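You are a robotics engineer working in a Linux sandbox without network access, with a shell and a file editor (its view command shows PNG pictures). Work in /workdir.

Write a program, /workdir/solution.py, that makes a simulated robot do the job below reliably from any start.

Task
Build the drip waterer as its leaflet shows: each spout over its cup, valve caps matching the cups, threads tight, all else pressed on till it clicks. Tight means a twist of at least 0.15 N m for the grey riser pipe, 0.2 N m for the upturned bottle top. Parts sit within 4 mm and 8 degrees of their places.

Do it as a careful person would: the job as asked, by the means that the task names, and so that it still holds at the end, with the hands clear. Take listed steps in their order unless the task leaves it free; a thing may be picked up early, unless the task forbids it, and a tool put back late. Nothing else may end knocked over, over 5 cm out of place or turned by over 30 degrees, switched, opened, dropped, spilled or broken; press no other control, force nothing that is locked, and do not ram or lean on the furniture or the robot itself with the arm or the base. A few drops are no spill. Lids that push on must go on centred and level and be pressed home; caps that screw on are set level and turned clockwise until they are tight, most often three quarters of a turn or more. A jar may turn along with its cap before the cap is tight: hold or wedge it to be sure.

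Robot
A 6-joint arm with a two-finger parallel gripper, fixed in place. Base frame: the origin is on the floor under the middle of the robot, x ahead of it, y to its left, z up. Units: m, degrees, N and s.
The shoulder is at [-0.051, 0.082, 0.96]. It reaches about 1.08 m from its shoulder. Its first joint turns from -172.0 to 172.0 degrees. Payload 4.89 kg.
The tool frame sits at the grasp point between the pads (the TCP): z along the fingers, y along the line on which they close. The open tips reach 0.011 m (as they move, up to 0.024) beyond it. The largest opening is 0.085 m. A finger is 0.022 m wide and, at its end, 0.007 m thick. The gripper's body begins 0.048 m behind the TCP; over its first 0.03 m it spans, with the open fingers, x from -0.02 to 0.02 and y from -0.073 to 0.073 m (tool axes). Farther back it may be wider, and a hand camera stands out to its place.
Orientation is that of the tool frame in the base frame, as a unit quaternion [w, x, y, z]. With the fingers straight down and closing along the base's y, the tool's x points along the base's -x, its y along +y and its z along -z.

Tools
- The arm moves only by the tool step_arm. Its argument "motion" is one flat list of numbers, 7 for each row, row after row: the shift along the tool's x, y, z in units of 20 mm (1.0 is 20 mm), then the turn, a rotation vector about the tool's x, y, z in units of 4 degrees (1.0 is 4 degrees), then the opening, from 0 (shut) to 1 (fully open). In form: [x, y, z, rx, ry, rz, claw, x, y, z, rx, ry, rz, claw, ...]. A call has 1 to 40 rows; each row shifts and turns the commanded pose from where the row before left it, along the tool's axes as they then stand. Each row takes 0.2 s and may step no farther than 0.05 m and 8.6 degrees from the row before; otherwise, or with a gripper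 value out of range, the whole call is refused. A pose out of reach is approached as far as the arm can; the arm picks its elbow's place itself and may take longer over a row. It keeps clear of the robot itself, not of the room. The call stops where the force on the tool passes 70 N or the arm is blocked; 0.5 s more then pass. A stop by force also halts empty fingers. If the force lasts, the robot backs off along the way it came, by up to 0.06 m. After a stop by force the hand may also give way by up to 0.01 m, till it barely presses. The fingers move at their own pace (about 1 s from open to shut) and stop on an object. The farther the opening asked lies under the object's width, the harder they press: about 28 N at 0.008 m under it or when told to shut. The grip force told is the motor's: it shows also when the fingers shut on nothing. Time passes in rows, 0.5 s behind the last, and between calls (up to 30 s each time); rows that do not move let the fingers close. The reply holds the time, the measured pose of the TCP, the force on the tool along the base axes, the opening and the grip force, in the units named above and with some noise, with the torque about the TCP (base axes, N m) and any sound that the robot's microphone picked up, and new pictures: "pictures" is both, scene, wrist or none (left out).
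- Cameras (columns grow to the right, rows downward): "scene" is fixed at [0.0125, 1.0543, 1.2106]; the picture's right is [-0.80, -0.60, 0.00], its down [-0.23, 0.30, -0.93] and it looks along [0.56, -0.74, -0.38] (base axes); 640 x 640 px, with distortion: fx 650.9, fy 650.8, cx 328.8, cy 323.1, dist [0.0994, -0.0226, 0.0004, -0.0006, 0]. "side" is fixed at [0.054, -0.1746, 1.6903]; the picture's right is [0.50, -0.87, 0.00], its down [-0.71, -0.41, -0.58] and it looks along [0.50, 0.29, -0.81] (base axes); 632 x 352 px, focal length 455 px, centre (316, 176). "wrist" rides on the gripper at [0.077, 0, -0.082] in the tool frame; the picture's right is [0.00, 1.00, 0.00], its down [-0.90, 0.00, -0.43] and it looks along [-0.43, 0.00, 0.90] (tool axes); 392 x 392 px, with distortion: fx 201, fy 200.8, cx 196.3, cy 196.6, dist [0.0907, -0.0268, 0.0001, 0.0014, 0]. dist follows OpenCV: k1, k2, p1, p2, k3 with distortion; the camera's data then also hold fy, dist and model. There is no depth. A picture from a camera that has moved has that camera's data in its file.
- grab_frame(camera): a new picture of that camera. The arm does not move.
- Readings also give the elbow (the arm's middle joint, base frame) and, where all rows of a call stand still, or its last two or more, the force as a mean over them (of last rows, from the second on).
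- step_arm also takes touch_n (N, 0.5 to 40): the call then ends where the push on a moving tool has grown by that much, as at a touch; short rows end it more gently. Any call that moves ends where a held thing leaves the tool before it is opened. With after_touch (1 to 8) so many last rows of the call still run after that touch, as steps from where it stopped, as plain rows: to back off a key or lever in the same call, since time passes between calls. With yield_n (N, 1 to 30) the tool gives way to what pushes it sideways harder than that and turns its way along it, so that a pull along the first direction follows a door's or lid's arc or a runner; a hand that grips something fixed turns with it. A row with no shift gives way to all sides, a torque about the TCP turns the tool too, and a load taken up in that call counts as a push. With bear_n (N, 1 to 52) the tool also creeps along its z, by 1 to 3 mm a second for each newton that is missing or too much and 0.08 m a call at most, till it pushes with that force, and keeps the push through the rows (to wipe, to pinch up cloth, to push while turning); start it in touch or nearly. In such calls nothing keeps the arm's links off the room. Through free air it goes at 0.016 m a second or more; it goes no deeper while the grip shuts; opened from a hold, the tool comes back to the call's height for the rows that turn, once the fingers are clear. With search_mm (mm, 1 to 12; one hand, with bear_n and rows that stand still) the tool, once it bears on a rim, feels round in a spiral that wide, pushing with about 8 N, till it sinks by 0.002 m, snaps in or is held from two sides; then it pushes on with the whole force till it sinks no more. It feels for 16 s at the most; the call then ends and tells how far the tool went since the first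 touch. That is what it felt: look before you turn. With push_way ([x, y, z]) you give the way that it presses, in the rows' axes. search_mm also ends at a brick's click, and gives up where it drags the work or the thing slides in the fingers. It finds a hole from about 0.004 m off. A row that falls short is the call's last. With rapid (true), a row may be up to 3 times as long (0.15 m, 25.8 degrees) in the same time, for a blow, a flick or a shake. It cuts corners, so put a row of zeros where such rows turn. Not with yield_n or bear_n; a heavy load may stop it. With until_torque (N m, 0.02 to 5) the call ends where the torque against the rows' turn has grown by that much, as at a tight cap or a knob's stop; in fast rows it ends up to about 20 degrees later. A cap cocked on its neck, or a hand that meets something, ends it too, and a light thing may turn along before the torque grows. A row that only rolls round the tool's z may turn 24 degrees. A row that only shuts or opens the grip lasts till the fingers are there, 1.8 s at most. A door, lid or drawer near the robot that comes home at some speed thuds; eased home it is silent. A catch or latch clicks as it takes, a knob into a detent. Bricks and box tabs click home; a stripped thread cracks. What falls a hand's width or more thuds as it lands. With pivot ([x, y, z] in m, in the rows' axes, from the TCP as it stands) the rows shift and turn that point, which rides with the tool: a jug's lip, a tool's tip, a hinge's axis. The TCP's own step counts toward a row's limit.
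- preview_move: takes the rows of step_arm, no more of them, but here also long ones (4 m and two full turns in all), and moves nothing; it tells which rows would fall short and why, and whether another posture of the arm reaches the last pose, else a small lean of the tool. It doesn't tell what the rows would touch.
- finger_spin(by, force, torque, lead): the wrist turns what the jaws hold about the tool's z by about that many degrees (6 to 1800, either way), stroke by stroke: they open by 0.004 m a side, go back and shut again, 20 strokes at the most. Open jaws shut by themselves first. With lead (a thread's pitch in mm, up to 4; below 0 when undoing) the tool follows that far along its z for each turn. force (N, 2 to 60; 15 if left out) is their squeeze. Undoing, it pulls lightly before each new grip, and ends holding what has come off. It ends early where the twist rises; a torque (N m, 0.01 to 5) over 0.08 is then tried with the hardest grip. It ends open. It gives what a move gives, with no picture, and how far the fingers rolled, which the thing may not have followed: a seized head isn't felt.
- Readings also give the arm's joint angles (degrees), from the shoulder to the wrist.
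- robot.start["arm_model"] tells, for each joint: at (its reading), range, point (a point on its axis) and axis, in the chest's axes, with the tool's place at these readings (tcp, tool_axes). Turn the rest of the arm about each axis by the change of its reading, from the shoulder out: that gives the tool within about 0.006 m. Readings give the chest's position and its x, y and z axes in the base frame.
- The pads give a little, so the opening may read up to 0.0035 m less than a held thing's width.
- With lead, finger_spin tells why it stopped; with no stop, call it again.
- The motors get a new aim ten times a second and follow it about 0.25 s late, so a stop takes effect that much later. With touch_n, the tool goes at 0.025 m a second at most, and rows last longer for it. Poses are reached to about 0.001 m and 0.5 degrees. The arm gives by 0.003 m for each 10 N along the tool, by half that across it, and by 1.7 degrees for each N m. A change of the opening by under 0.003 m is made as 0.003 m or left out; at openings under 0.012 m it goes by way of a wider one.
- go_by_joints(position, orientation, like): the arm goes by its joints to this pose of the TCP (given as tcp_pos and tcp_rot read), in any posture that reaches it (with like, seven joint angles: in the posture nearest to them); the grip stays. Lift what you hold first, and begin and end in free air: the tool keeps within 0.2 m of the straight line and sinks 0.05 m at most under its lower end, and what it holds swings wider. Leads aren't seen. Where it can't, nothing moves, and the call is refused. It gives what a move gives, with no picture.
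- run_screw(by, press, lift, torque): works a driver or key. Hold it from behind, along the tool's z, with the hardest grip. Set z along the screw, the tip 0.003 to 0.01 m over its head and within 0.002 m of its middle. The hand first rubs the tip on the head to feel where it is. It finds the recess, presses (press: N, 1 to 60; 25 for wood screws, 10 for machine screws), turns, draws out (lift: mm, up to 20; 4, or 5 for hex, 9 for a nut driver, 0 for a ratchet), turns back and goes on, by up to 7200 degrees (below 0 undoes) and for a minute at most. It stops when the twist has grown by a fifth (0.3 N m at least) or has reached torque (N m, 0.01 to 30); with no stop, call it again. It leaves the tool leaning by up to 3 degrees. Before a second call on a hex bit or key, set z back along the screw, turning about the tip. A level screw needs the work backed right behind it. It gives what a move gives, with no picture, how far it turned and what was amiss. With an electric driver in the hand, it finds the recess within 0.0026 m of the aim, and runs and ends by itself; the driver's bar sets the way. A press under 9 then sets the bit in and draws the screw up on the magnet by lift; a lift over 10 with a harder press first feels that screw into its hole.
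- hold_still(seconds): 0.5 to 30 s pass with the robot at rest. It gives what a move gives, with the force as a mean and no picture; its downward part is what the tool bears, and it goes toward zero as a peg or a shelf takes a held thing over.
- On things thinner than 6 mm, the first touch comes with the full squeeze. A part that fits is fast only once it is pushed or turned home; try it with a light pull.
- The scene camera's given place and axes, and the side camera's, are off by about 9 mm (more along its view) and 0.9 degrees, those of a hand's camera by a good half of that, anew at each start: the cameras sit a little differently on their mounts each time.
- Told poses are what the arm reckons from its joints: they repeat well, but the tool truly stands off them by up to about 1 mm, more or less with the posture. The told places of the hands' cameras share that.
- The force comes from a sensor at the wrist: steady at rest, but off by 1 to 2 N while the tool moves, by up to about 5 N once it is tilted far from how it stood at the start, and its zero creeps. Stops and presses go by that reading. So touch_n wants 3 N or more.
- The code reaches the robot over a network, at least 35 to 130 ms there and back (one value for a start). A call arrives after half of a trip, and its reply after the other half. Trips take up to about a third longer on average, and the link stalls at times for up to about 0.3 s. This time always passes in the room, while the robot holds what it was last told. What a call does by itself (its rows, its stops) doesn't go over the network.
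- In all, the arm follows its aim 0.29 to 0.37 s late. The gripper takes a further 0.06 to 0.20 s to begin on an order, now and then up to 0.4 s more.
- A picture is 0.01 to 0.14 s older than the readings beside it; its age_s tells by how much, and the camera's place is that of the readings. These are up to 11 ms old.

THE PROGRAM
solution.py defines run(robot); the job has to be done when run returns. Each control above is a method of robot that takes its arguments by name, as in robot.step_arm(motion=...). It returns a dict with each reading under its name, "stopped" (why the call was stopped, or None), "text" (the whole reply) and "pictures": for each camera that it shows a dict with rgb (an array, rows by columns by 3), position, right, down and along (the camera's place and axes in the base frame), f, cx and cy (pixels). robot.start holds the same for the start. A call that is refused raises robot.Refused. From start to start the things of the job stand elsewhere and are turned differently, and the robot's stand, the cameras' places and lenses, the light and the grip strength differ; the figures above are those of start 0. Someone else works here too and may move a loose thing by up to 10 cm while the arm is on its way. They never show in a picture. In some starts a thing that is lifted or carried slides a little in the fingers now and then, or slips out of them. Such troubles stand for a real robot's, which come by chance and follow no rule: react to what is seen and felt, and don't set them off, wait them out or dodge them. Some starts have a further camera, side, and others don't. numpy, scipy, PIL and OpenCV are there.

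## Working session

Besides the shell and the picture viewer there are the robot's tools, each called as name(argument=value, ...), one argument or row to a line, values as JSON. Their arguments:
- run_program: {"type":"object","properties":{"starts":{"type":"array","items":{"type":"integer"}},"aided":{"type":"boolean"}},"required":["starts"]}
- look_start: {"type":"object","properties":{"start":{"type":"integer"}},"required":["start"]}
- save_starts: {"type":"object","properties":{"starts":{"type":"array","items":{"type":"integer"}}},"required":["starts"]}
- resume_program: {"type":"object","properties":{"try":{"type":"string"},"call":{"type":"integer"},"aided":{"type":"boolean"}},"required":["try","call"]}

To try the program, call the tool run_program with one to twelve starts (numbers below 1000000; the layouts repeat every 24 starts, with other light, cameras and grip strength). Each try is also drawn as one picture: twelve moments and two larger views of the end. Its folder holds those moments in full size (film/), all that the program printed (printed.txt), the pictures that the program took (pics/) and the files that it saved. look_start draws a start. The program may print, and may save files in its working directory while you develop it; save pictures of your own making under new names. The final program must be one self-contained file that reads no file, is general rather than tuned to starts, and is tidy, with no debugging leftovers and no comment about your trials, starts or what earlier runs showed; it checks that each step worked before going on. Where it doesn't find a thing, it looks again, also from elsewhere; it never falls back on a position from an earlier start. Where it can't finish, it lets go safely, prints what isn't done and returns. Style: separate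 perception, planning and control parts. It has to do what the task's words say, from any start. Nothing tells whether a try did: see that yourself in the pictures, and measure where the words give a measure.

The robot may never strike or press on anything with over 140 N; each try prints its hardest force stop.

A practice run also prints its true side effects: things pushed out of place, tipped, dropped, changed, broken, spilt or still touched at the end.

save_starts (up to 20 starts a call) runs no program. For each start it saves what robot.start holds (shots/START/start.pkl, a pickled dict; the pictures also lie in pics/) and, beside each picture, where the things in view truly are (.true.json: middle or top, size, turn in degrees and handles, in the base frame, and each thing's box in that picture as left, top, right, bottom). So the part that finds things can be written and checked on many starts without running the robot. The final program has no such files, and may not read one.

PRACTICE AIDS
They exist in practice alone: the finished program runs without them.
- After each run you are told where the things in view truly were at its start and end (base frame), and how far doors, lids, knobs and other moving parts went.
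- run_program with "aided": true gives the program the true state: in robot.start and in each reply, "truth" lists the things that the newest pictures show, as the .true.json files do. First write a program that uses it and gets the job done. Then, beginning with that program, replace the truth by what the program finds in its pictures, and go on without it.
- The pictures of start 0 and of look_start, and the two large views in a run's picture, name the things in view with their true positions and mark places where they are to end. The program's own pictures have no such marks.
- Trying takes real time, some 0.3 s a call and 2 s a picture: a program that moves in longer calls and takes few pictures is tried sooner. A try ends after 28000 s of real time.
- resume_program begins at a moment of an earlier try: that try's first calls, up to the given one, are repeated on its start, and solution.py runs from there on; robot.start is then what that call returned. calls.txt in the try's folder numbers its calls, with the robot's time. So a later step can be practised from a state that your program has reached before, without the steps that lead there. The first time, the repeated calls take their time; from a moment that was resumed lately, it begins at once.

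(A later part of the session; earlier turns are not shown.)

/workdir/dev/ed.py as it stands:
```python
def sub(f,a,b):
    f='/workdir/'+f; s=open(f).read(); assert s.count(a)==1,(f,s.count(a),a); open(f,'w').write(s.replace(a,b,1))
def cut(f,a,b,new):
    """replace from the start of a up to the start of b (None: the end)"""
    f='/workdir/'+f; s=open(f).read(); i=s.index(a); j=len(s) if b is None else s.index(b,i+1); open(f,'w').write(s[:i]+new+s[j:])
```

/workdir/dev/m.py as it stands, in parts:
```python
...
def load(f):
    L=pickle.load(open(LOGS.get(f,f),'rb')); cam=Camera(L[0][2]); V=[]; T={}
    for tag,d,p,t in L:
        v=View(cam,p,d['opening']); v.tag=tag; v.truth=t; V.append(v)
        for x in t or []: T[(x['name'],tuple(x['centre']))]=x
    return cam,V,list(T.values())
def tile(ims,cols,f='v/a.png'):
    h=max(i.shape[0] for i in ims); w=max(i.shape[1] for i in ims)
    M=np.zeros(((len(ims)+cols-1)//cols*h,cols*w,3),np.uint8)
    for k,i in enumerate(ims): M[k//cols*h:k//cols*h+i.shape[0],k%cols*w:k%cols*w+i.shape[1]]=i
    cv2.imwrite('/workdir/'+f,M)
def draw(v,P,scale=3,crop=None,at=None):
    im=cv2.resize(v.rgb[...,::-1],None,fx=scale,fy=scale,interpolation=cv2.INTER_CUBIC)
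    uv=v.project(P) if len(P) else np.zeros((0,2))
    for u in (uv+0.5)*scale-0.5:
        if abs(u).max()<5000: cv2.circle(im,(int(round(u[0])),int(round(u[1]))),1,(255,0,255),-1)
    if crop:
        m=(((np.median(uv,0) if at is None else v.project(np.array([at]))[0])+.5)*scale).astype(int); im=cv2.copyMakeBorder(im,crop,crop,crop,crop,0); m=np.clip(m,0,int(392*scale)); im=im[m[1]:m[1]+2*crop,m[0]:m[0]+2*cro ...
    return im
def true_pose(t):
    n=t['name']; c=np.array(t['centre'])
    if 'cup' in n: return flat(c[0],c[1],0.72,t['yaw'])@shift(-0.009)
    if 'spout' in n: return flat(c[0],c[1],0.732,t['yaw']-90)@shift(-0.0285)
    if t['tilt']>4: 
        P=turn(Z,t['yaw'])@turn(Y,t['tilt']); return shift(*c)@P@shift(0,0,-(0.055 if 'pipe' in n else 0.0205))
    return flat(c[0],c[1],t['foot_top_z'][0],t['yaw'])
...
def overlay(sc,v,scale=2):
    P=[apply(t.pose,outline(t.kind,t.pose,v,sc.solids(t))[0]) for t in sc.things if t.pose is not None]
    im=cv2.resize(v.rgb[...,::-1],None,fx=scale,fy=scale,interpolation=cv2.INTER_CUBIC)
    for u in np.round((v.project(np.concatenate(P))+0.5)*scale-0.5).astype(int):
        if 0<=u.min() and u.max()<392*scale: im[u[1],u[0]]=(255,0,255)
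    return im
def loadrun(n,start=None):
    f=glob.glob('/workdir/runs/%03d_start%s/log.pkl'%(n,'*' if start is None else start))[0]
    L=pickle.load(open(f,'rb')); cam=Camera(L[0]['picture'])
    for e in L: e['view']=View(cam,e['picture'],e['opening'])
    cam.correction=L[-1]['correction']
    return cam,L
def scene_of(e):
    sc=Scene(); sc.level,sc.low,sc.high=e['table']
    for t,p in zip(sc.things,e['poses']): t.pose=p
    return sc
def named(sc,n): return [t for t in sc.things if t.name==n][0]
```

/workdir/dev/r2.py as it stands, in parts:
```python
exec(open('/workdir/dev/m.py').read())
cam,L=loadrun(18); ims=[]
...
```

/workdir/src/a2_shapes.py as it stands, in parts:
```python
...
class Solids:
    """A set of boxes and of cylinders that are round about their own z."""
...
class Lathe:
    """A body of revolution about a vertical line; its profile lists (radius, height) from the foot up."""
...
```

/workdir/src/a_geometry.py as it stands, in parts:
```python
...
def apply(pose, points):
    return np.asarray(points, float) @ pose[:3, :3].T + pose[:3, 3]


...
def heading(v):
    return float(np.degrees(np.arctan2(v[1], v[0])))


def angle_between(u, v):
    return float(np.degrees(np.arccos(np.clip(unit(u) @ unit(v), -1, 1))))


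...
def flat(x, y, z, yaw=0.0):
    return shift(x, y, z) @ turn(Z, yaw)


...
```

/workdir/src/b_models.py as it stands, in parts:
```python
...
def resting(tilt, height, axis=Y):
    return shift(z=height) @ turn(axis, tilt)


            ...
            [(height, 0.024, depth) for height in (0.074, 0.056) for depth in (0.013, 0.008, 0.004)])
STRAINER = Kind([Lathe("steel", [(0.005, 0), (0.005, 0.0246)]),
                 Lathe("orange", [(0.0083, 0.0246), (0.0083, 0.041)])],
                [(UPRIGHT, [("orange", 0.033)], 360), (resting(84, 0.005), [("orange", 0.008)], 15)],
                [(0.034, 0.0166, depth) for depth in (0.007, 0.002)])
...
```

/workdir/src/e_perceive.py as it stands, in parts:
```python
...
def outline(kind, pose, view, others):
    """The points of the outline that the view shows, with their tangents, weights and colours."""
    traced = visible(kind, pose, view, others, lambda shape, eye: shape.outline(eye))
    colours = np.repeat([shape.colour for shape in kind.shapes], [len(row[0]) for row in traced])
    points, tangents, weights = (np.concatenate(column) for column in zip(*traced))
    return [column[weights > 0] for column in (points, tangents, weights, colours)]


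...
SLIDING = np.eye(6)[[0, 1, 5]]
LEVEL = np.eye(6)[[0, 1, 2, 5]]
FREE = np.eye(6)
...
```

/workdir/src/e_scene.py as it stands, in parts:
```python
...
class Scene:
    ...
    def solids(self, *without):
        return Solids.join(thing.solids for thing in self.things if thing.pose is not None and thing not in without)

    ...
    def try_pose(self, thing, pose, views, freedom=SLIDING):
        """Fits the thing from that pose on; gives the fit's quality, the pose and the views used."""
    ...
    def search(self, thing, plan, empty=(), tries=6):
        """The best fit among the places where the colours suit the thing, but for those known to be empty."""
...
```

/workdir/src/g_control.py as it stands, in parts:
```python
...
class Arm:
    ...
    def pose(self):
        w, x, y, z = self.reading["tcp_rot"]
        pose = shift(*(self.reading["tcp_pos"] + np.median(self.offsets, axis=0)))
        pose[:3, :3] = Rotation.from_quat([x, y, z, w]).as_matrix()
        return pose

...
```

run_program(
  starts=[1,2,3,4],
  aided=true,
)

```text
start 1: the program ran to its end; ended at 1142 s after 639 calls; force stops 0; side effects: none; picture: runs/020_start1/film.png
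truly, at the start (base frame, m): slate waterer base middle [0.651, 0.246, 0.749], turned -91.0 degrees; red succulent cup middle [0.522, -0.132, 0.757], turned -153.0 degrees; orange strainer middle [0.429, 0.573, 0.74], turned 70.0 degrees; blue succulent cup middle [0.449, 0.191, 0.757], turned 63.0 degrees; white succulent cup middle [0.466, 0.458, 0.757], turned -97.0 degrees; yellow succulent cup middle [0.512, 0.581, 0.757], turned -143.0 degrees; blue valve cap middle [0.441, 0.681, 0.73], turned 64.0 degrees; yellow valve cap middle [0.852, 0.271, 0.73], turned -131.0 degrees; copper spout middle [0.727, -0.105, 0.787], turned 148.0 degrees; copper spout middle [0.676, -0.073, 0.787], turned 148.0 degrees; copper spout middle [0.777, -0.137, 0.787], turned 148.0 degrees; white valve cap middle [0.462, 0.291, 0.73], turned -9.0 degrees; copper spout middle [0.828, -0.169, 0.787], turned 148.0 degrees; black drain cap middle [0.814, 0.192, 0.73], turned 52.0 degrees; grey riser pipe middle [0.593, 0.544, 0.735], turned 68.0 degrees; red valve cap middle [0.781, 0.254, 0.73], turned -118.0 degrees
truly, at the end (base frame, m): slate waterer base middle [0.652, 0.247, 0.749], turned -91.0 degrees; red succulent cup middle [0.604, 0.339, 0.775], turned -152.0 degrees; orange strainer middle [0.711, 0.411, 0.87], turned 45.0 degrees; blue succulent cup middle [0.6, 0.188, 0.775], turned -153.0 degrees; white succulent cup middle [0.598, 0.114, 0.775], turned -156.0 degrees; yellow succulent cup middle [0.603, 0.264, 0.775], turned -150.0 degrees; blue valve cap middle [0.707, 0.191, 0.775], turned 5.0 degrees; yellow valve cap middle [0.708, 0.266, 0.775], turned -150.0 degrees; copper spout middle [0.64, 0.191, 0.82], turned -90.0 degrees; copper spout middle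 [0.639, 0.117, 0.82], turned -91.0 degrees; copper spout middle [0.642, 0.267, 0.82], turned -90.0 degrees; white valve cap middle [0.705, 0.116, 0.775], turned -29.0 degrees; copper spout middle [0.643, 0.342, 0.82], turned -90.0 degrees; black drain cap middle [0.704, 0.068, 0.774], turned 49.0 degrees; grey riser pipe middle [0.711, 0.411, 0.819], turned 142.0 degrees; red valve cap middle [0.71, 0.341, 0.775], turned -119.0 degrees
2 -0.02 [-0.08, -0.07, -0.13] [0.4, 0.5, 0.8] stopped in row 22: the torque grew by the amount asked; the commanded pose is now the measured one
  904s #524 twists [0.1  0.13 0.14 0.16 0.19 0.2  0.24]
  905s #525 open [-0.04, -0.05, -0.02]
  907s #527 ===== strainer
  919s #536 confirm strainer 0.56 moved [0.     0.0002 0.    ] ERR [0.3 0.8 0.4] tilt 0/0
  922s #538 grasp (0.034, 0.002, 0.008, 0) 45
  922s #539 checked 0.51 0.5 0.2
  922s #539 check strainer [0. 0. 0.] ERR [0.3 0.8 0.4] tilt 0/0
  934s #547 in hand 0.28 ERR [0.5 0.8 0.4] tilt 0/0
  934s #547 checked 0.53 0.63 0.9
  934s #547 check base [0.7 0.5 0. ] ERR [ 0.5  0.6 -0.1] tilt 0/0 yaw -0.2
  943s #549 lowered [-0.6  0.2  0.9] [0.0, 0.5, 0.4]
  947s #552 ===== bottle top
  958s #561 confirm bottle top 0.62 moved [ 0.0002 -0.0012  0.    ] 
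  962s #563 grasp (0.085, 0.008, 0.008, 0) 15
  962s #564 checked 0.55 0.55 0.1
  962s #564 check bottle top [-0.1  0.1  0. ] 
  974s #572 in hand 0.49 
  974s #572 checked 0.58 0.64 1.1
  974s #572 check base [0.8 0.8 0. ] ERR [ 0.6  0.9 -0.1] tilt 0/0 yaw -0.1
  981s #574 lowered [-0.2 -0.5 10.3] [-0.3, -0.8, -0.4]
  1007s #581 stroke 37 2.3 over seat 8.0 -0.01 [0.21, 0.19, 0.02] [-0.1, -0.4, 5.3] None
  1009s #582 open [-0.03, -0.01, -0.02]
  1033s #585 stroke 37 2.7 over seat 5.3 -0.03 [0.04, 0.07, 0.02] [-1.6, 0.2, 5.5] None
  1035s #586 open [-0.1, -0.11, -0.02]
  1058s #589 stroke 37 2.4 over seat 2.9 -0.02 [-0.09, 0.09, 0.02] [1.1, -0.9, 4.9] None
  1060s #590 open [-0.11, 0.03, -0.02]
  1071s #593 TEXT stopped in row 22: the torque grew by the amount asked; the commanded pose is now the measured one
  1079s #593 stroke 21 1.5 over seat 1.4 -0.02 [-0.02, -0.05, -0.13] [0.6, 0.3, 0.6] stopped in row 22: the torque grew by the amount asked; the commanded pose is now the measured one
  1092s #605 twists [0.12 0.15 0.19 0.19 0.22 0.24 0.25 0.25 0.26 0.28 0.27 0.29]
  1093s #606 open [-0.12, -0.13, -0.02]
  1095s #608 ===== lid
  1108s #617 confirm lid 0.79 moved [0.0006 0.0004 0.    ] 
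  1111s #619 grasp (0.024, 0.008, 0.008, 0) 30
  1111s #620 checked 0.82 0.83 0.2
  1111s #620 check lid [-0.1 -0.1  0. ] 
  1123s #628 in hand 0.36 
  1123s #628 checked 0.57 0.62 1.0
  1123s #628 check base [0.9 0.6 0. ] ERR [ 0.7  0.8 -0.1] tilt 0/0 yaw -0.1
  1129s #630 lowered [0.3 0.2 0.6] [-1.0, -0.2, 8.0]
  1137s #636 top [0.4 0.1 1.2]
  1137s #637 TEXT heard: snap
  1140s #637 pushed 22 [0.7126 0.4117 1.0348] ['snap']
END [] robot 1142s real 891s cpu 42s pics 152

start 2: the program ran to its end; ended at 1117 s after 599 calls; force stops 0; side effects: none; picture: runs/020_start2/film.png
truly, at the start (base frame, m): slate waterer base middle [0.618, 0.296, 0.749], turned -83.0 degrees; red succulent cup middle [0.447, 0.191, 0.757], turned -38.0 degrees; orange strainer middle [0.502, 0.607, 0.728], turned -98.0 degrees; blue succulent cup middle [0.515, -0.005, 0.757], turned 77.0 degrees; white succulent cup middle [0.448, 0.535, 0.757], turned 58.0 degrees; yellow succulent cup middle [0.439, 0.369, 0.757], turned 142.0 degrees; blue valve cap middle [0.621, 0.709, 0.73], turned 19.0 degrees; yellow valve cap middle [0.413, 0.03, 0.73], turned 16.0 degrees; copper spout middle [0.699, -0.033, 0.787], turned 164.0 degrees; copper spout middle [0.642, -0.016, 0.787], turned 164.0 degrees; copper spout middle [0.757, -0.05, 0.787], turned 164.0 degrees; white valve cap middle [0.835, 0.296, 0.73], turned 113.0 degrees; copper spout middle [0.814, -0.067, 0.787], turned 164.0 degrees; black drain cap middle [0.418, 0.095, 0.73], turned 8.0 degrees; grey riser pipe middle [0.463, 0.701, 0.735], turned -86.0 degrees; red valve cap middle [0.764, 0.312, 0.73], turned -146.0 degrees
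truly, at the end (base frame, m): slate waterer base middle [0.618, 0.296, 0.749], turned -83.0 degrees; red succulent cup middle [0.558, 0.379, 0.775], turned -146.0 degrees; orange strainer middle [0.653, 0.466, 0.87], turned 155.0 degrees; blue succulent cup middle [0.577, 0.229, 0.775], turned -141.0 degrees; white succulent cup middle [0.587, 0.155, 0.775], turned -141.0 degrees; yellow succulent cup middle [0.568, 0.305, 0.775], turned -140.0 degrees; blue valve cap middle [0.681, 0.248, 0.775], turned -34.0 degrees; yellow valve cap middle [0.671, 0.323, 0.775], turned 62.0 degrees; copper spout middle [0.615, 0.24, 0.82], turned -83.0 degrees; copper spout middle [0.624, 0.166, 0.82], turned -83.0 degrees; copper spout middle [0.605, 0.314, 0.82], turned -83.0 degrees; white valve cap middle [0.69, 0.174, 0.775], turned 105.0 degrees; copper spout middle [0.596, 0.389, 0.82], turned -82.0 degrees; black drain cap middle [0.697, 0.126, 0.774], turned 18.0 degrees; grey riser pipe middle [0.653, 0.467, 0.819], turned -32.0 degrees; red valve cap middle [0.662, 0.397, 0.775], turned -140.0 degrees
  0.    ] ERR [ 0.9 -1.1 -1.8] tilt 87/83
  840s #477 grasp (0.034, 0.002, 0.008, -90) 181.18953478703895
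  840s #478 checked 0.4 0.46 0.6
  840s #478 check strainer [-0.8 -2.1  0. ] ERR [ 0.5 -1.6 -1.8] tilt 87/83
  859s #487 in hand 0.23 ERR [-1.   0.7 -1.1] tilt 84/80
  864s #489 lowered [ 0.2  0.1 -0.1] [0.7, -0.1, -0.6]
  879s #500 confirm strainer 0.44 moved [0.0015 0.0001 0.    ] ERR [ 0.6 -0.1 -0.9] tilt 84/83
  883s #502 grasp (0.034, 0.002, 0.008, -55) 179.71865942932297
  883s #503 checked 0.45 0.47 1.4
  883s #503 check strainer [-0.3 -2.9  0. ] ERR [ 0.8 -1.6 -0.9] tilt 84/83
  898s #511 in hand 0.33 ERR [ 0.8 -0.2  0.6] tilt 0/2
  898s #511 check base [0. 0. 0.] ERR [ 1.  -0.9 -0. ] tilt 0/0 yaw 0.4
  906s #513 lowered [0.3 0.3 1. ] [6.1, -0.3, -0.7]
  910s #516 ===== bottle top
  922s #525 confirm bottle top 0.73 moved [0.0004 0.0008 0.    ] 
  926s #527 grasp (0.085, 0.008, 0.008, 55) 180.0
  926s #528 checked 0.56 0.59 2.4
  926s #528 check bottle top [0. 0. 0.] 
  942s #536 in hand 0.43 
  942s #536 check base [0. 0. 0.] ERR [ 1.  -0.9 -0. ] tilt 0/0 yaw 0.4
  948s #538 lowered [ 0.5  0.5 10.5] [-0.3, -1.3, -3.4]
  978s #545 stroke 37 2.8 over seat 7.8 -0.02 [-0.15, 0.05, 0.03] [0.4, -0.6, 4.1] None
  980s #546 open [-0.08, 0.03, -0.02]
  1005s #549 stroke 37 2.3 over seat 5.5 -0.03 [-0.21, 0.24, 0.02] [-1.3, -4.1, 4.9] None
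  1007s #550 open [-0.03, -0.01, -0.02]
  1030s #553 stroke 37 2.6 over seat 2.9 0.0 [-0.15, 0.21, 0.05] [-1.5, -3.9, 4.7] None
  1032s #554 open [-0.01, -0.05, 0.0]
  1043s #557 TEXT stopped in row 23: the torque grew by the amount asked; the commanded pose is now the measured one
  1051s #557 stroke 21 1.5 over seat 1.4 -0.04 [0.02, -0.07, -0.15] [-0.4, -0.6, -1.6] stopped in row 23: the torque grew by the amount asked; the commanded pose is now the measured one
  1060s #565 twists [0.16 0.18 0.2  0.25 0.26 0.27 0.28 0.3 ]
  1062s #566 open [0.06, 0.0, -0.01]
  1064s #568 ===== lid
  1079s #577 confirm lid 0.69 moved [0.0003 0.001  0.    ] 
  1082s #579 grasp (0.024, 0.004, 0.008, -24) 30
  1082s #580 checked 0.61 0.62 0.2
  1082s #580 check lid [ 0.2 -0.1  0. ] 
  1097s #588 in hand 0.22 
  1097s #588 checked 0.47 0.48 0.6
  1097s #588 check base [-0.6  0.   0. ] ERR [ 0.3 -0.9 -0. ] tilt 0/0 yaw -0.0
  1103s #590 lowered [-0.5 -0.1  0.6] [1.4, -0.5, 4.0]
  1113s #596 top [0.  0.2 1.1]
  1113s #597 TEXT heard: snap
  1116s #597 pushed 22 [0.6529 0.4656 1.0344] ['snap']
END [] robot 1117s real 885s cpu 32s pics 140

start 3: the program ran to its end; ended at 1280 s after 789 calls; force stops 0; side effects: none; picture: runs/020_start3/film.png
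truly, at the start (base frame, m): slate waterer base middle [0.478, 0.182, 0.749], turned -99.0 degrees; red succulent cup middle [0.274, 0.09, 0.757], turned 148.0 degrees; orange strainer middle [0.563, 0.423, 0.74], turned -29.0 degrees; blue succulent cup middle [0.337, -0.154, 0.757], turned -119.0 degrees; white succulent cup middle [0.299, 0.384, 0.757], turned 46.0 degrees; yellow succulent cup middle [0.485, 0.572, 0.757], turned -93.0 degrees; blue valve cap middle [0.262, 0.173, 0.73], turned 18.0 degrees; yellow valve cap middle [0.276, 0.263, 0.73], turned 123.0 degrees; copper spout middle [0.532, -0.142, 0.787], turned -175.0 degrees; copper spout middle [0.472, -0.147, 0.787], turned -175.0 degrees; copper spout middle [0.591, -0.136, 0.787], turned -175.0 degrees; white valve cap middle [0.32, -0.036, 0.73], turned -82.0 degrees; copper spout middle [0.651, -0.131, 0.787], turned -175.0 degrees; black drain cap middle [0.277, -0.073, 0.73], turned -93.0 degrees; grey riser pipe middle [0.433, 0.473, 0.735], turned 178.0 degrees; red valve cap middle [0.625, 0.179, 0.73], turned -15.0 degrees
truly, at the end (base frame, m): slate waterer base middle [0.478, 0.183, 0.749], turned -98.0 degrees; red succulent cup middle [0.442, 0.281, 0.775], turned -157.0 degrees; orange strainer middle [0.684, 0.086, 0.728], turned 4.0 degrees; blue succulent cup middle [0.42, 0.132, 0.775], turned -160.0 degrees; white succulent cup middle [0.41, 0.058, 0.775], turned -157.0 degrees; yellow succulent cup middle [0.43, 0.206, 0.775], turned -157.0 degrees; blue valve cap middle [0.525, 0.12, 0.775], turned 1.0 degrees; yellow valve cap middle [0.536, 0.194, 0.775], turned 108.0 degrees; copper spout middle [0.459, 0.13, 0.82], turned -99.0 degrees; copper spout middle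 [0.448, 0.056, 0.82], turned -99.0 degrees; copper spout middle [0.47, 0.205, 0.82], turned -101.0 degrees; white valve cap middle [0.514, 0.046, 0.775], turned -52.0 degrees; copper spout middle [0.481, 0.278, 0.82], turned -99.0 degrees; black drain cap middle [0.507, -0.002, 0.774], turned -56.0 degrees; grey riser pipe middle [0.557, 0.338, 0.819], turned 79.0 degrees; red valve cap middle [0.547, 0.268, 0.775], turned 4.0 degrees
or bottle top 0.81 [0.478 0.388 0.749]
  1191s #736 confirm bottle top 0.73 moved [ 0.0004 -0.0006  0.0056] 
  1197s #738 grasp (0.085, 0.016, 0.008, -45) 352.32852217811933
  1197s #739 checked 0.35 0.65 1.4
  1197s #739 check bottle top [-0.4 -0.8  0. ] 
  1211s #747 in hand 0.38 
  1211s #747 check base [0. 0. 0.] ERR [ 0.1 -0.6  0.6] tilt 0/0 yaw -0.5
  1218s #749 lowered [ 0.7  0.2 13.2] [-0.5, -1.3, 1.0]
  1225s #752 lowered [ 2.4  0.3 13.6] [0.7, -0.4, 1.0]
  1233s #755 lowered [-1.  -0.4 10.4] [2.6, -1.6, -0.4]
  1248s #762 TEXT stopped in row 11: the torque grew by the amount asked; the commanded pose is now the measured one
  1253s #762 stroke 10 0.5 over seat 9.9 0.02 [0.06, -0.04, -0.02] [1.4, 0.0, 0.0] stopped in row 11: the torque grew by the amount asked; the commanded pose is now the measured one
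  1279s #787 twists [0.04 0.03 0.03 0.03 0.03 0.04 0.05 0.05 0.04 0.04 0.05 0.04 0.05 0.05 0.05 0.03 0.04 0.04 0.04 0.05 0.03 0.04 0.04 0.03 0.03]
  1280s #788 open [0.15, -0.02, 0.0]
Traceback (most recent call last):
  File "solution.py", line 1796, in run
    try: job.run()
         ~~~~~~~^^
  File "solution.py", line 1741, in run
    self.install(part)
    ~~~~~~~~~~~~^^^^^^
  File "solution.py", line 1718, in install
    hand.screw(part, self.scene.goal(part))
    ~~~~~~~~~~^^^^^^^^^^^^^^^^^^^^^^^^^^^^^
  File "solution.py", line 1508, in screw
    self.move([*strokes[done::-1], strokes[0]])
    ~~~~~~~~~^^^^^^^^^^^^^^^^^^^^^^^^^^^^^^^^^^
  File "solution.py", line 1382, in move
    finished = self.arm.follow(poses, **options)
  File "solution.py", line 1349, in follow
    return all(self.send(poses[i:i + 40], **options) for i in range(0, len(poses), 40))
  File "solution.py", line 1349, in <genexpr>
    return all(self.send(poses[i:i + 40], **options) for i in range(0, len(poses), 40))
               ~~~~~~~~~^^^^^^^^^^^^^^^^^^^^^^^^^^^^
  File "solution.py", line 1337, in send
    self.reading = self.robot.step_arm(motion=self.rows(poses), **options)
                   ~~~~~~~~~~~~~~~~~~~^^^^^^^^^^^^^^^^^^^^^^^^^^^^^^^^^^^^
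  File "solution.py", line 1777, in call
    r = getattr(s.r, name)(**k); STATE['calls'] += 1
Refused: row 1 steps farther than a row can; nothing moved

END ['strainer', 'bottle top', 'lid'] robot 1280s real 982s cpu 43s pics 166

start 4: the program ran to its end; ended at 1111 s after 634 calls; force stops 0; side effects: none; picture: runs/020_start4/film.png
truly, at the start (base frame, m): slate waterer base middle [0.565, 0.172, 0.749], turned -91.0 degrees; red succulent cup middle [0.384, -0.074, 0.757], turned 145.0 degrees; orange strainer middle [0.591, 0.618, 0.74], turned -124.0 degrees; blue succulent cup middle [0.373, -0.209, 0.757], turned 94.0 degrees; white succulent cup middle [0.454, 0.448, 0.757], turned -6.0 degrees; yellow succulent cup middle [0.358, 0.534, 0.757], turned -177.0 degrees; blue valve cap middle [0.45, 0.308, 0.73], turned 25.0 degrees; yellow valve cap middle [0.754, 0.176, 0.73], turned -148.0 degrees; copper spout middle [0.56, -0.174, 0.787], turned 165.0 degrees; copper spout middle [0.502, -0.158, 0.787], turned 165.0 degrees; copper spout middle [0.618, -0.189, 0.787], turned 165.0 degrees; white valve cap middle [0.376, 0.242, 0.73], turned 111.0 degrees; copper spout middle [0.676, -0.205, 0.787], turned 165.0 degrees; black drain cap middle [0.388, 0.357, 0.73], turned 24.0 degrees; grey riser pipe middle [0.501, 0.516, 0.775], turned -59.0 degrees; red valve cap middle [0.433, 0.2, 0.73], turned -89.0 degrees
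truly, at the end (base frame, m): slate waterer base middle [0.565, 0.172, 0.749], turned -91.0 degrees; red succulent cup middle [0.518, 0.263, 0.775], turned -151.0 degrees; orange strainer middle [0.624, 0.336, 0.87], turned -166.0 degrees; blue succulent cup middle [0.515, 0.113, 0.775], turned -148.0 degrees; white succulent cup middle [0.513, 0.039, 0.775], turned -152.0 degrees; yellow succulent cup middle [0.516, 0.189, 0.775], turned -150.0 degrees; blue valve cap middle [0.62, 0.116, 0.775], turned 7.0 degrees; yellow valve cap middle [0.622, 0.191, 0.775], turned -149.0 degrees; copper spout middle [0.553, 0.117, 0.82], turned -91.0 degrees; copper spout middle [0.502, -0.158, 0.787], turned 165.0 degrees; copper spout middle [0.555, 0.192, 0.82], turned -92.0 degrees; white valve cap middle [0.618, 0.041, 0.775], turned 80.0 degrees; copper spout middle [0.557, 0.267, 0.82], turned -91.0 degrees; black drain cap middle [0.617, -0.007, 0.774], turned -38.0 degrees; grey riser pipe middle [0.625, 0.336, 0.819], turned -79.0 degrees; red valve cap middle [0.623, 0.266, 0.775], turned -75.0 degrees
.01 [0.02, 0.03, -0.11] [-0.2, 0.5, 0.5] stopped in row 23: the torque grew by the amount asked; the commanded pose is now the measured one
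  869s #519 twists [0.17 0.18 0.2  0.22 0.24]
  870s #520 open [0.02, 0.06, 0.02]
  872s #522 ===== strainer
  885s #531 confirm strainer 0.62 moved [0.     0.0002 0.    ] ERR [-0.8  0.4  0.2] tilt 0/0
  888s #533 grasp (0.034, 0.002, 0.008, 0) 45
  888s #534 checked 0.55 0.61 1.5
  888s #534 check strainer [0. 0. 0.] ERR [-0.8  0.4  0.2] tilt 0/0
  902s #542 in hand 0.29 ERR [-1.  -0.  -0.7] tilt 0/2
  902s #542 checked 0.59 0.6 0.4
  902s #542 check base [-0.3  0.2  0. ] ERR [-0.9 -0.2 -0.3] tilt 0/0 yaw -0.3
  910s #544 lowered [-0.5  0.1  0.6] [-0.1, 0.5, 1.5]
  914s #547 ===== bottle top
  925s #556 confirm bottle top 0.65 moved [-0.0005 -0.0011  0.    ] 
  929s #558 grasp (0.085, 0.008, 0.008, 0) 30
  929s #559 checked 0.6 0.61 0.2
  929s #559 check bottle top [-0.2  0.2  0. ] 
  941s #567 in hand 0.56 
  941s #567 checked 0.63 0.66 0.3
  941s #567 check base [-0.3  0.1  0. ] ERR [-0.9 -0.3 -0.3] tilt 0/0 yaw -0.3
  948s #569 lowered [ 0.1 -0.2  9.3] [-0.5, 0.3, 1.1]
  974s #576 stroke 37 2.4 over seat 6.9 0.03 [-0.24, -0.1, 0.07] [-0.3, -0.4, 4.7] None
  976s #577 open [-0.04, -0.04, 0.03]
  1000s #580 stroke 37 2.5 over seat 4.4 0.01 [0.0, 0.07, 0.07] [0.5, 0.1, 4.8] None
  1002s #581 open [0.03, 0.05, 0.03]
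  1025s #584 stroke 37 2.5 over seat 1.9 0.01 [0.16, 0.16, 0.08] [-0.3, 0.1, 4.5] None
  1027s #585 open [0.02, -0.02, 0.04]
  1038s #588 TEXT stopped in row 23: the torque grew by the amount asked; the commanded pose is now the measured one
  1045s #588 stroke 21 1.4 over seat 0.5 0.02 [-0.05, 0.05, -0.09] [1.2, 0.6, 1.6] stopped in row 23: the torque grew by the amount asked; the commanded pose is now the measured one
  1059s #600 twists [0.14 0.15 0.18 0.2  0.22 0.25 0.26 0.27 0.28 0.27 0.28 0.29]
  1060s #601 open [0.03, 0.04, 0.04]
  1062s #603 ===== lid
  1076s #612 confirm lid 0.79 moved [-0.0002  0.0002  0.    ] 
  1079s #614 grasp (0.024, 0.008, 0.008, 0) 45
  1079s #615 checked 0.76 0.74 0.0
  1079s #615 check lid [0. 0. 0.] 
  1092s #623 in hand 0.36 
  1092s #623 checked 0.65 0.65 0.1
  1092s #623 check base [-0.1  0.1  0. ] ERR [-0.7 -0.3 -0.3] tilt 0/0 yaw -0.3
  1098s #625 lowered [-0.1  0.   0.5] [-0.2, 0.0, 7.2]
  1107s #631 top [0.1 0.  1.5]
  1107s #632 TEXT heard: snap
  1109s #632 pushed 22 [0.6239 0.3354 1.0347] ['snap']
END ["white cup's spout"] robot 1111s real 866s cpu 37s pics 154
```

```bash
cd /workdir; cat > dev/sh.sh <<'E'
#!/bin/bash
# brief of a run: troubles and odd lines
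for d in /workdir/runs/$1_start${2:-*}; do echo "## $(basename $d)"; python3 - $d <<'P'
import sys,re
L=open(sys.argv[1]+'/printed.txt').read().splitlines(); part=''
for l in L:
    if '=====' in l: part=l.split('===== ')[1]; continue
    show=not l.startswith('  ') or 'PREVIEW' in l or 'searched' in l or 'borne' in l or 'pushed 40' in l or 'NOTE' in l
    if 'TEXT' in l and not re.search(r'TEXT (heard: snap$|stopped in row \d+: the torque)',l): show=True
    m=re.search(r'ERR \[(.*?)\] tilt (\d+)/(\d+)( yaw (.*))?',l)
    if m and 'survey' not in l and (max(abs(float(x)) for x in m[1].split())>2 or abs(int(m[2])-int(m[3]))>3 or abs(float(m[5] or 0))>4): show=True
    if 'check ' in l and 'None' in l: show=True
    m=re.search(r'confirm .*? (\d\.\d+) moved',l)
    if m and float(m[1])<0.48: show=True
    if show and not l.startswith('    ') and not l.startswith('  File'): print(part[:9].ljust(9),l[:200])
P
done
E
chmod +x dev/sh.sh; dev/sh.sh 020
```

```text
## 020_start1
white cup   198s #131 confirm white cup 0.46 moved [0.0001 0.0017 0.    ] ERR [ 0.9  1.6 -0.1] tilt 0/0 yaw 4.8
white cup   203s #134 check white cup [-0.3 -1.4  0. ] ERR [ 0.6  0.2 -0.1] tilt 0/0 yaw 4.8
white cup   216s #142 in hand 0.55 ERR [0.7 0.  1.2] tilt 0/0 yaw 4.8
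red valve   275s #177 pushed 40 [0.7098 0.3411 0.809 ] ['snap']
white val   423s #271 pushed 40 [0.706  0.1161 0.8092] ['snap']
drain cap   625s #392 confirm drain cap 0.02 moved [ 0.0031 -0.0031  0.    ] ERR [ -47.  -355.3   -0.1] tilt 0/0
drain cap   625s #392 searched for drain cap 0.1 [ 0.626 -0.118  0.72 ]
drain cap   638s #401 searched for drain cap 0.32 [0.718 0.049 0.72 ]
drain cap   654s #410 confirm drain cap 0.4 moved [0.0007 0.0064 0.    ] ERR [ -95.6 -136.3   -0.1] tilt 0/0
drain cap drain cap: there is no way to take it
drain cap   673s #420 confirm drain cap 0.36 moved [-0.0002  0.0007  0.    ] ERR [ -95.8 -135.6   -0.1] tilt 0/0
drain cap   673s #420 searched for drain cap 0.49 [0.815 0.194 0.72 ]
lid       END [] robot 1142s real 891s cpu 42s pics 152
## 020_start2
red valve   280s #177 pushed 40 [0.6625 0.3971 0.8088] ['snap']
blue valv   386s #240 pushed 40 [0.6812 0.2485 0.809 ] ['snap']
drain cap   674s #413 pushed 40 [0.6972 0.1261 0.808 ] ['snap']
strainer    833s #475 confirm strainer 0.5 moved [-0.0005 -0.0014  0.    ] ERR [ 0.9 -1.1 -1.8] tilt 87/83
strainer    840s #478 check strainer [-0.8 -2.1  0. ] ERR [ 0.5 -1.6 -1.8] tilt 87/83
strainer    859s #487 in hand 0.23 ERR [-1.   0.7 -1.1] tilt 84/80
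strainer    879s #500 confirm strainer 0.44 moved [0.0015 0.0001 0.    ] ERR [ 0.6 -0.1 -0.9] tilt 84/83
lid       END [] robot 1117s real 885s cpu 32s pics 140
## 020_start3
red cup     70s #51 PREVIEW would fall short: row 8, 9, 10 (row 8: the arm would meet the robot's body; short by 0.001 m and 4.0 degrees; no clear posture reaches the last pose from here; it does with the tool 
red cup     70s #52 PREVIEW would fall short: row 9, 10, 11, 12 (row 9: the arm would meet the robot's body; short by 0.001 m and 4.0 degrees; no clear posture reaches the last pose from here; it does with the 
red cup     70s #53 PREVIEW would fall short: row 9, 10, 11, 12 (row 9: the arm would meet the robot's body; short by 0.001 m and 4.0 degrees; no clear posture reaches the last pose from here; it does with the 
red cup     70s #54 PREVIEW would fall short: row 13 (row 13: the arm would meet the robot's body; short by 0.013 m and 0.0 degrees; no clear posture reaches the last pose from here; it does with the tool turne
red cup     70s #55 PREVIEW would fall short: row 9, 10, 11, 12 (row 9: the arm would meet the robot's body; short by 0.001 m and 4.0 degrees; no clear posture reaches the last pose from here; it does with the 
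white val   411s #275 pushed 40 [0.5146 0.0447 0.8095] ['snap']
blue cup'   520s #347 check blue cup's spout None NONE
blue cup' blue cup's spout: it is no longer where it was
white cup   597s #398 check white cup's spout [ 1.5 -0.1  0. ] ERR [ 2.4 -0.2  0.6] tilt 0/1 yaw -0.8
white cup   630s #416 pushed 40 [0.4765 0.0506 0.8206] ['snap']
drain cap   638s #423 PREVIEW would fall short: row 12, 13, 14 (row 12: the arm would meet the robot's body; short by 0.002 m and 6.0 degrees; no clear posture reaches the last pose from here; it does with the 
drain cap   638s #424 PREVIEW would fall short: row 15 (row 15: the arm would meet the robot's body; short by 0.01 m and 0.0 degrees; no clear posture reaches the last pose from here; it does with the tool turn
drain cap   638s #425 PREVIEW would fall short: row 14, 15 (row 14: the arm would meet the robot's body; short by 0.002 m and 6.0 degrees; no clear posture reaches the last pose from here; it does with the tool
drain cap   638s #426 PREVIEW would fall short: row 15 (row 15: the arm would meet the robot's body; short by 0.01 m and 0.0 degrees; no clear posture reaches the last pose from here; it does with the tool turn
drain cap   638s #427 PREVIEW would fall short: row 16 (row 16: the arm would meet the robot's body; short by 0.044 m and 0.0 degrees; no clear posture reaches the last pose from here; it does with the tool tur
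drain cap   686s #454 pushed 40 [ 0.5081 -0.0021  0.8085] ['snap']
riser pip   719s #476 in hand 0.28 ERR [-0.8 -0.8  2.5] tilt 0/1
strainer    830s #513 confirm strainer 0.43 moved [-0.0028 -0.0002  0.    ] ERR [-0.3  2.3  2.2] tilt 17/0
strainer    835s #516 check strainer [0.7 0.  0. ] ERR [0.4 2.3 2.2] tilt 17/0
strainer    849s #524 in hand 0.14 ERR [-2.2 -2.1  0.7] tilt 0/17
strainer    884s #549 in hand 0.17 ERR [-1.4 -1.3  0.4] tilt 0/15
strainer    922s #574 in hand 0.16 ERR [-0.8 -1.2  0.4] tilt 0/13
strainer  strainer: it does not slide onto its seat
strainer    963s #600 in hand 0.1 ERR [-0.2 -0.6  0.7] tilt 0/11
strainer    983s #613 confirm strainer 0.31 moved [0.0041 0.0003 0.0026] ERR [-4.8  0.3 11.6] tilt 39/83
strainer    983s #613 searched for strainer 0.61 [0.703 0.085 0.726]
strainer    1038s #649 check strainer None NONE
strainer  strainer: it is no longer where it was
strainer    1060s #662 check strainer None NONE
strainer  strainer: it is no longer where it was
strainer    1082s #675 check strainer None NONE
strainer  strainer: it is no longer where it was
strainer    1103s #688 check strainer None NONE
strainer  strainer: it is no longer where it was
bottle to   1147s #712 TEXT heard: thud
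bottle to bottle top: the fingers did not get hold of it
bottle to   1178s #727 confirm bottle top 0.0 moved [-0.0063  0.0071  0.    ] 
bottle to   1178s #727 searched for bottle top 0.81 [0.478 0.388 0.749]
bottle to Traceback (most recent call last):
bottle to Refused: row 1 steps farther than a row can; nothing moved
bottle to 
bottle to END ['strainer', 'bottle top', 'lid'] robot 1280s real 982s cpu 43s pics 166
## 020_start4
red valve red valve cap: the fingers did not get hold of it
red valve   265s #172 confirm red valve cap 0.0 moved [ 0.0016 -0.0016  0.    ] ERR [-29.7  52.8   0.2] tilt 0/0
red valve   265s #172 searched for red valve cap 0.68 [0.462 0.146 0.72 ]
red valve   316s #202 pushed 40 [0.6227 0.2656 0.8091] ['snap']
yellow va   366s #234 pushed 40 [0.6209 0.1908 0.8092] ['snap']
white val   466s #297 pushed 40 [0.6186 0.0401 0.8091] ['snap']
white cup   614s #389 check white cup's spout None NONE
white cup white cup's spout: it is no longer where it was
white cup   631s #402 check white cup's spout None NONE
white cup white cup's spout: it is no longer where it was
white cup   647s #415 check white cup's spout None NONE
white cup white cup's spout: it is no longer where it was
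white cup   664s #428 check white cup's spout None NONE
white cup white cup's spout: it is no longer where it was
white cup   680s #441 check white cup's spout None NONE
white cup white cup's spout: it is no longer where it was
lid       END ["white cup's spout"] robot 1111s real 866s cpu 37s pics 154
```

```bash
cd /workdir; cat > dev/see.py <<'E'
# see.py run:start:call:name[:scale] ...   overlay of the believed pose on logged views
exec(open('/workdir/dev/m.py').read())
ims=[]; cache={}; cols=3; size=220
for a in sys.argv[1:]:
    if a.startswith('c='): cols=int(a[2:]); continue
    if a.startswith('s='): size=int(a[2:]); continue
    r,s,calls,name,*sc_=a.split(':')
    if (r,s) not in cache: cache[r,s]=loadrun(int(r),int(s))
    cam,L=cache[r,s]
    for c in calls.split(','):
        e=min(L,key=lambda e:abs(e['call']-int(c))); sc=scene_of(e); v=e['view']
        if name=='all': im=cv2.resize(overlay(sc,v,2),(2*size,2*size),interpolation=cv2.INTER_AREA)
        else:
            p=[t for t in sc.things if t.name.startswith(name.replace('_',' '))][-1 if name.endswith("'") else 0]; P=v.tool@e['hold'] if e['held']==p.name else p.pose
            pts=apply(P,outline(p.kind,P,v,sc.solids(p))[0]); im=draw(v,pts,float(sc_[0]) if sc_ else 3,size,apply(P,p.kind.centre)).copy()
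        cv2.putText(im,'%s #%d %s'%(s,e['call'],e['by'][0][:10]),(4,14),0,0.45,(0,255,255),1); ims.append(im)
tile(ims,cols)
E
grep -v "^    " runs/020_start4/printed.txt | awk '/===== red valve/{f=1} f{print; n++} n>8{exit}' | cut -c1-200;  grep "#38[0-9] \|#40[0-2] " runs/020_start4/printed.txt | cut -c1-200; grep "#69[0-9] \|#7[01][0-9] \|#649" runs/020_start3/printed.txt | cut -c1-200;  python dev/see.py 20:4:159,163:red_valve:2 "20:4:389:white_cup':1.5" "20:3:347:blue_cup':1.5" 20:3:513,516,524,649:strainer:4 20:3:709:bottle:1.2
```

```text
  229s #147 ===== red valve cap
  241s #156 confirm red valve cap 0.76 moved [-0.     -0.0002  0.    ] ERR [-0.9 -0.5  0.2] tilt 0/0
  245s #158 grasp (0.012, 0.004, 0.008, 0) 15
  245s #159 checked 0.6 0.74 1.1
  245s #159 check red valve cap [-0.5  1.   0. ] ERR [-1.3  0.4  0.2] tilt 0/0
red valve cap: the fingers did not get hold of it
  253s #163 ===== red valve cap
  265s #172 confirm red valve cap 0.0 moved [ 0.0016 -0.0016  0.    ] ERR [-29.7  52.8   0.2] tilt 0/0
  265s #172 searched for red valve cap 0.68 [0.462 0.146 0.72 ]
  609s #386 confirm white cup's spout 0.67 moved [0.0002 0.0004 0.    ] ERR [-1.4 -0.8 -0.3] tilt 0/1 yaw 0.4
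  614s #388 grasp (0.037, 0.006, 0.008, 0) 180
  614s #389 checked 0.27 0.64 2.0
  614s #389 check white cup's spout None NONE
  631s #401 grasp (0.037, 0.006, 0.008, 0) 180
  631s #402 checked 0.27 0.64 2.3
  631s #402 check white cup's spout None NONE
  1038s #649 checked 0.23 0.51 2.4
  1038s #649 check strainer None NONE
  1120s #698 confirm bottle top 0.6 moved [0.0006 0.0002 0.    ] 
  1126s #700 grasp (0.085, 0.016, 0.008, -45) 356.8815691283641
  1126s #701 checked 0.4 0.53 1.3
  1126s #701 check bottle top [ 0.2 -0.7  0. ] 
  1140s #709 in hand 0.31 
  1140s #709 check base [0. 0. 0.] ERR [ 0.1 -0.6  0.6] tilt 0/0 yaw -0.5
  1147s #711 lowered [-0.4  0.6 13. ] [-0.9, -0.8, 1.0]
  1147s #712 TEXT heard: thud
  1163s #718 ===== bottle top
```

View /workdir/v/a.png

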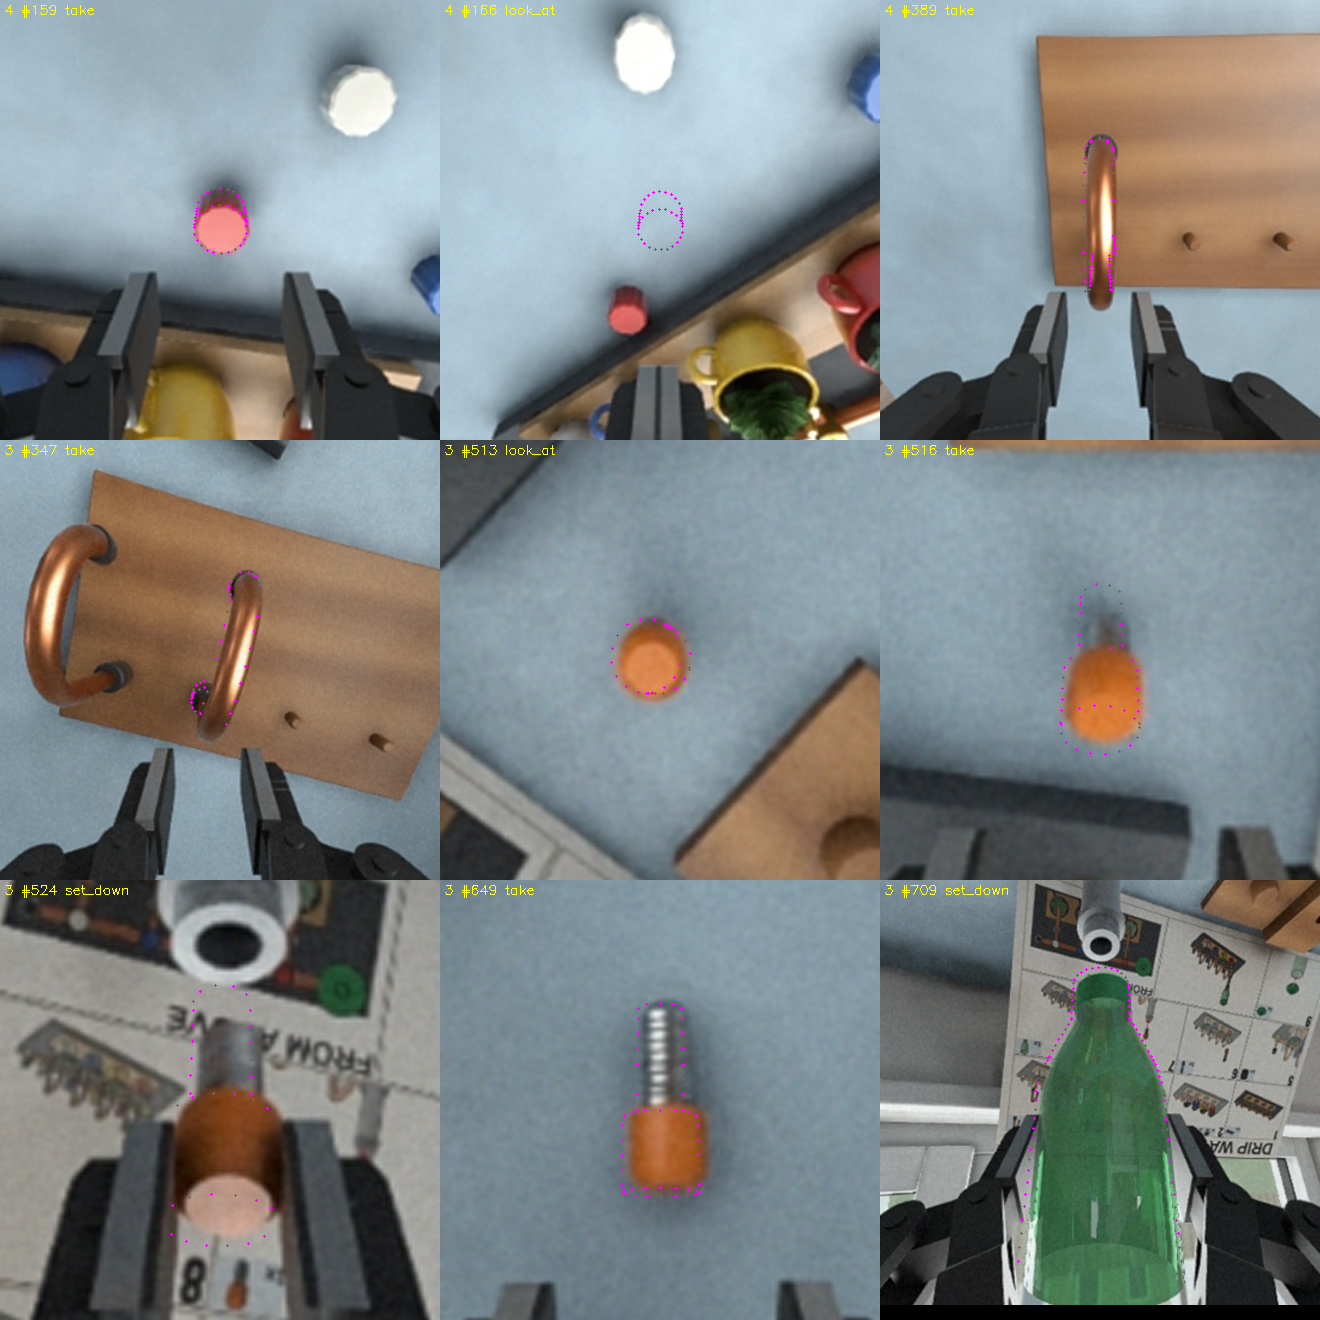

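```bash
cd /workdir; python - <<'E'
exec(open('dev/ed.py').read())
sub('src/b_models.py','''Lathe("steel", [(0.005, 0), (0.005, 0.0246)]),
                 Lathe("orange", [(0.0083, 0.0246), (0.0083, 0.041)])],''','''Lathe("steel", [(0.005, 0), (0.005, 0.025)], trust=0.5),
                 Lathe("orange", [(0.0075, 0.025), (0.0083, 0.027), (0.0083, 0.0365), (0.0075, 0.0392), (0.006, 0.041)])],''')
sub('src/b_models.py','resting(84, 0.005)','resting(83, 0.005)')
E
cat > dev/r3.py <<'E'
exec(open('/workdir/dev/m.py').read())
ims=[]
for r,s,calls in ((20,2,(469,472,475,478)),(20,4,(525,528,531,534)),(20,3,(507,510,513,516))):
    cam,L=loadrun(r,s); E=[min(L,key=lambda e:abs(e['call']-c)) for c in calls]; sc=scene_of(E[0]); p=named(sc,'strainer'); V=[e['view'] for e in E]
    t=[t for t in E[-1]['truth'] if 'strainer' in t['name']][0]; P=true_pose(t); print(t)
    if t['tilt']>4: P=flat(*t['centre'][:2],sc.level,heading(p.pose[:3,2]))@STRAINER.rests[1][0]
    for fr in (SLIDING,LEVEL,FREE):
        q,Q,_=sc.try_pose(p,P,V,fr); print(round(q,2),(apply(Q,STRAINER.centre)-t['centre'])*1000,angle_between(Q[:3,2],Z))
        if fr is SLIDING: Q0=Q
    ims+=[draw(v,apply(Q0,outline(STRAINER,Q0,v,Solids())[0]),6,160) for v in V]
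tile(ims,4)
for s in (5,29,53):
    import json
    for f in glob.glob('/workdir/shots/%d/**/*.true.json'%s,recursive=True)[:1]: print([t for t in json.load(open(f)) if 'strainer' in str(t)])
print([t for t in load(53)[2] if 'strainer' in t['name']])
E
python dev/r3.py
```

```text
{'name': 'orange strainer', 'centre': [0.502, 0.607, 0.728], 'size': [0.017, 0.017, 0.041], 'yaw': -98.0, 'tilt': 83, 'foot_top_z': [0.713, 0.742]}
0.67 [ 1.1084 -1.3085 -0.5247] 83.00000000001407
0.67 [ 1.1147 -1.4274 -0.5149] 83.00000000001407
0.67 [ 1.186  -1.3894 -0.2574] 84.63532100714218
{'name': 'orange strainer', 'centre': [0.591, 0.618, 0.74], 'size': [0.017, 0.017, 0.041], 'yaw': -124.0, 'tilt': 0, 'foot_top_z': [0.72, 0.761]}
0.74 [-0.8205  0.2025  0.5   ] 0.00011459347208369784
0.76 [-0.7018  0.3201 -0.4164] 0.00011459347208369784
0.75 [-0.7013  0.3848 -0.3576] 0.21405614893682534
{'name': 'orange strainer', 'centre': [0.563, 0.423, 0.74], 'size': [0.017, 0.017, 0.041], 'yaw': -29.0, 'tilt': 0, 'foot_top_z': [0.72, 0.761]}
0.69 [0.0002 0.0686 0.5   ] 0.00011459665254114654
0.7 [-0.0432  0.0395  0.9029] 0.00011459665254114654
0.7 [ 0.0426 -0.0313  0.9134] 0.48636041503639826
[]
[{'name': 'orange strainer', 'centre': [0.673, 0.638, 0.745], 'size': [0.017, 0.017, 0.041], 'yaw': -170.0, 'tilt': 4, 'foot_top_z': [0.724, 0.766]}]
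```

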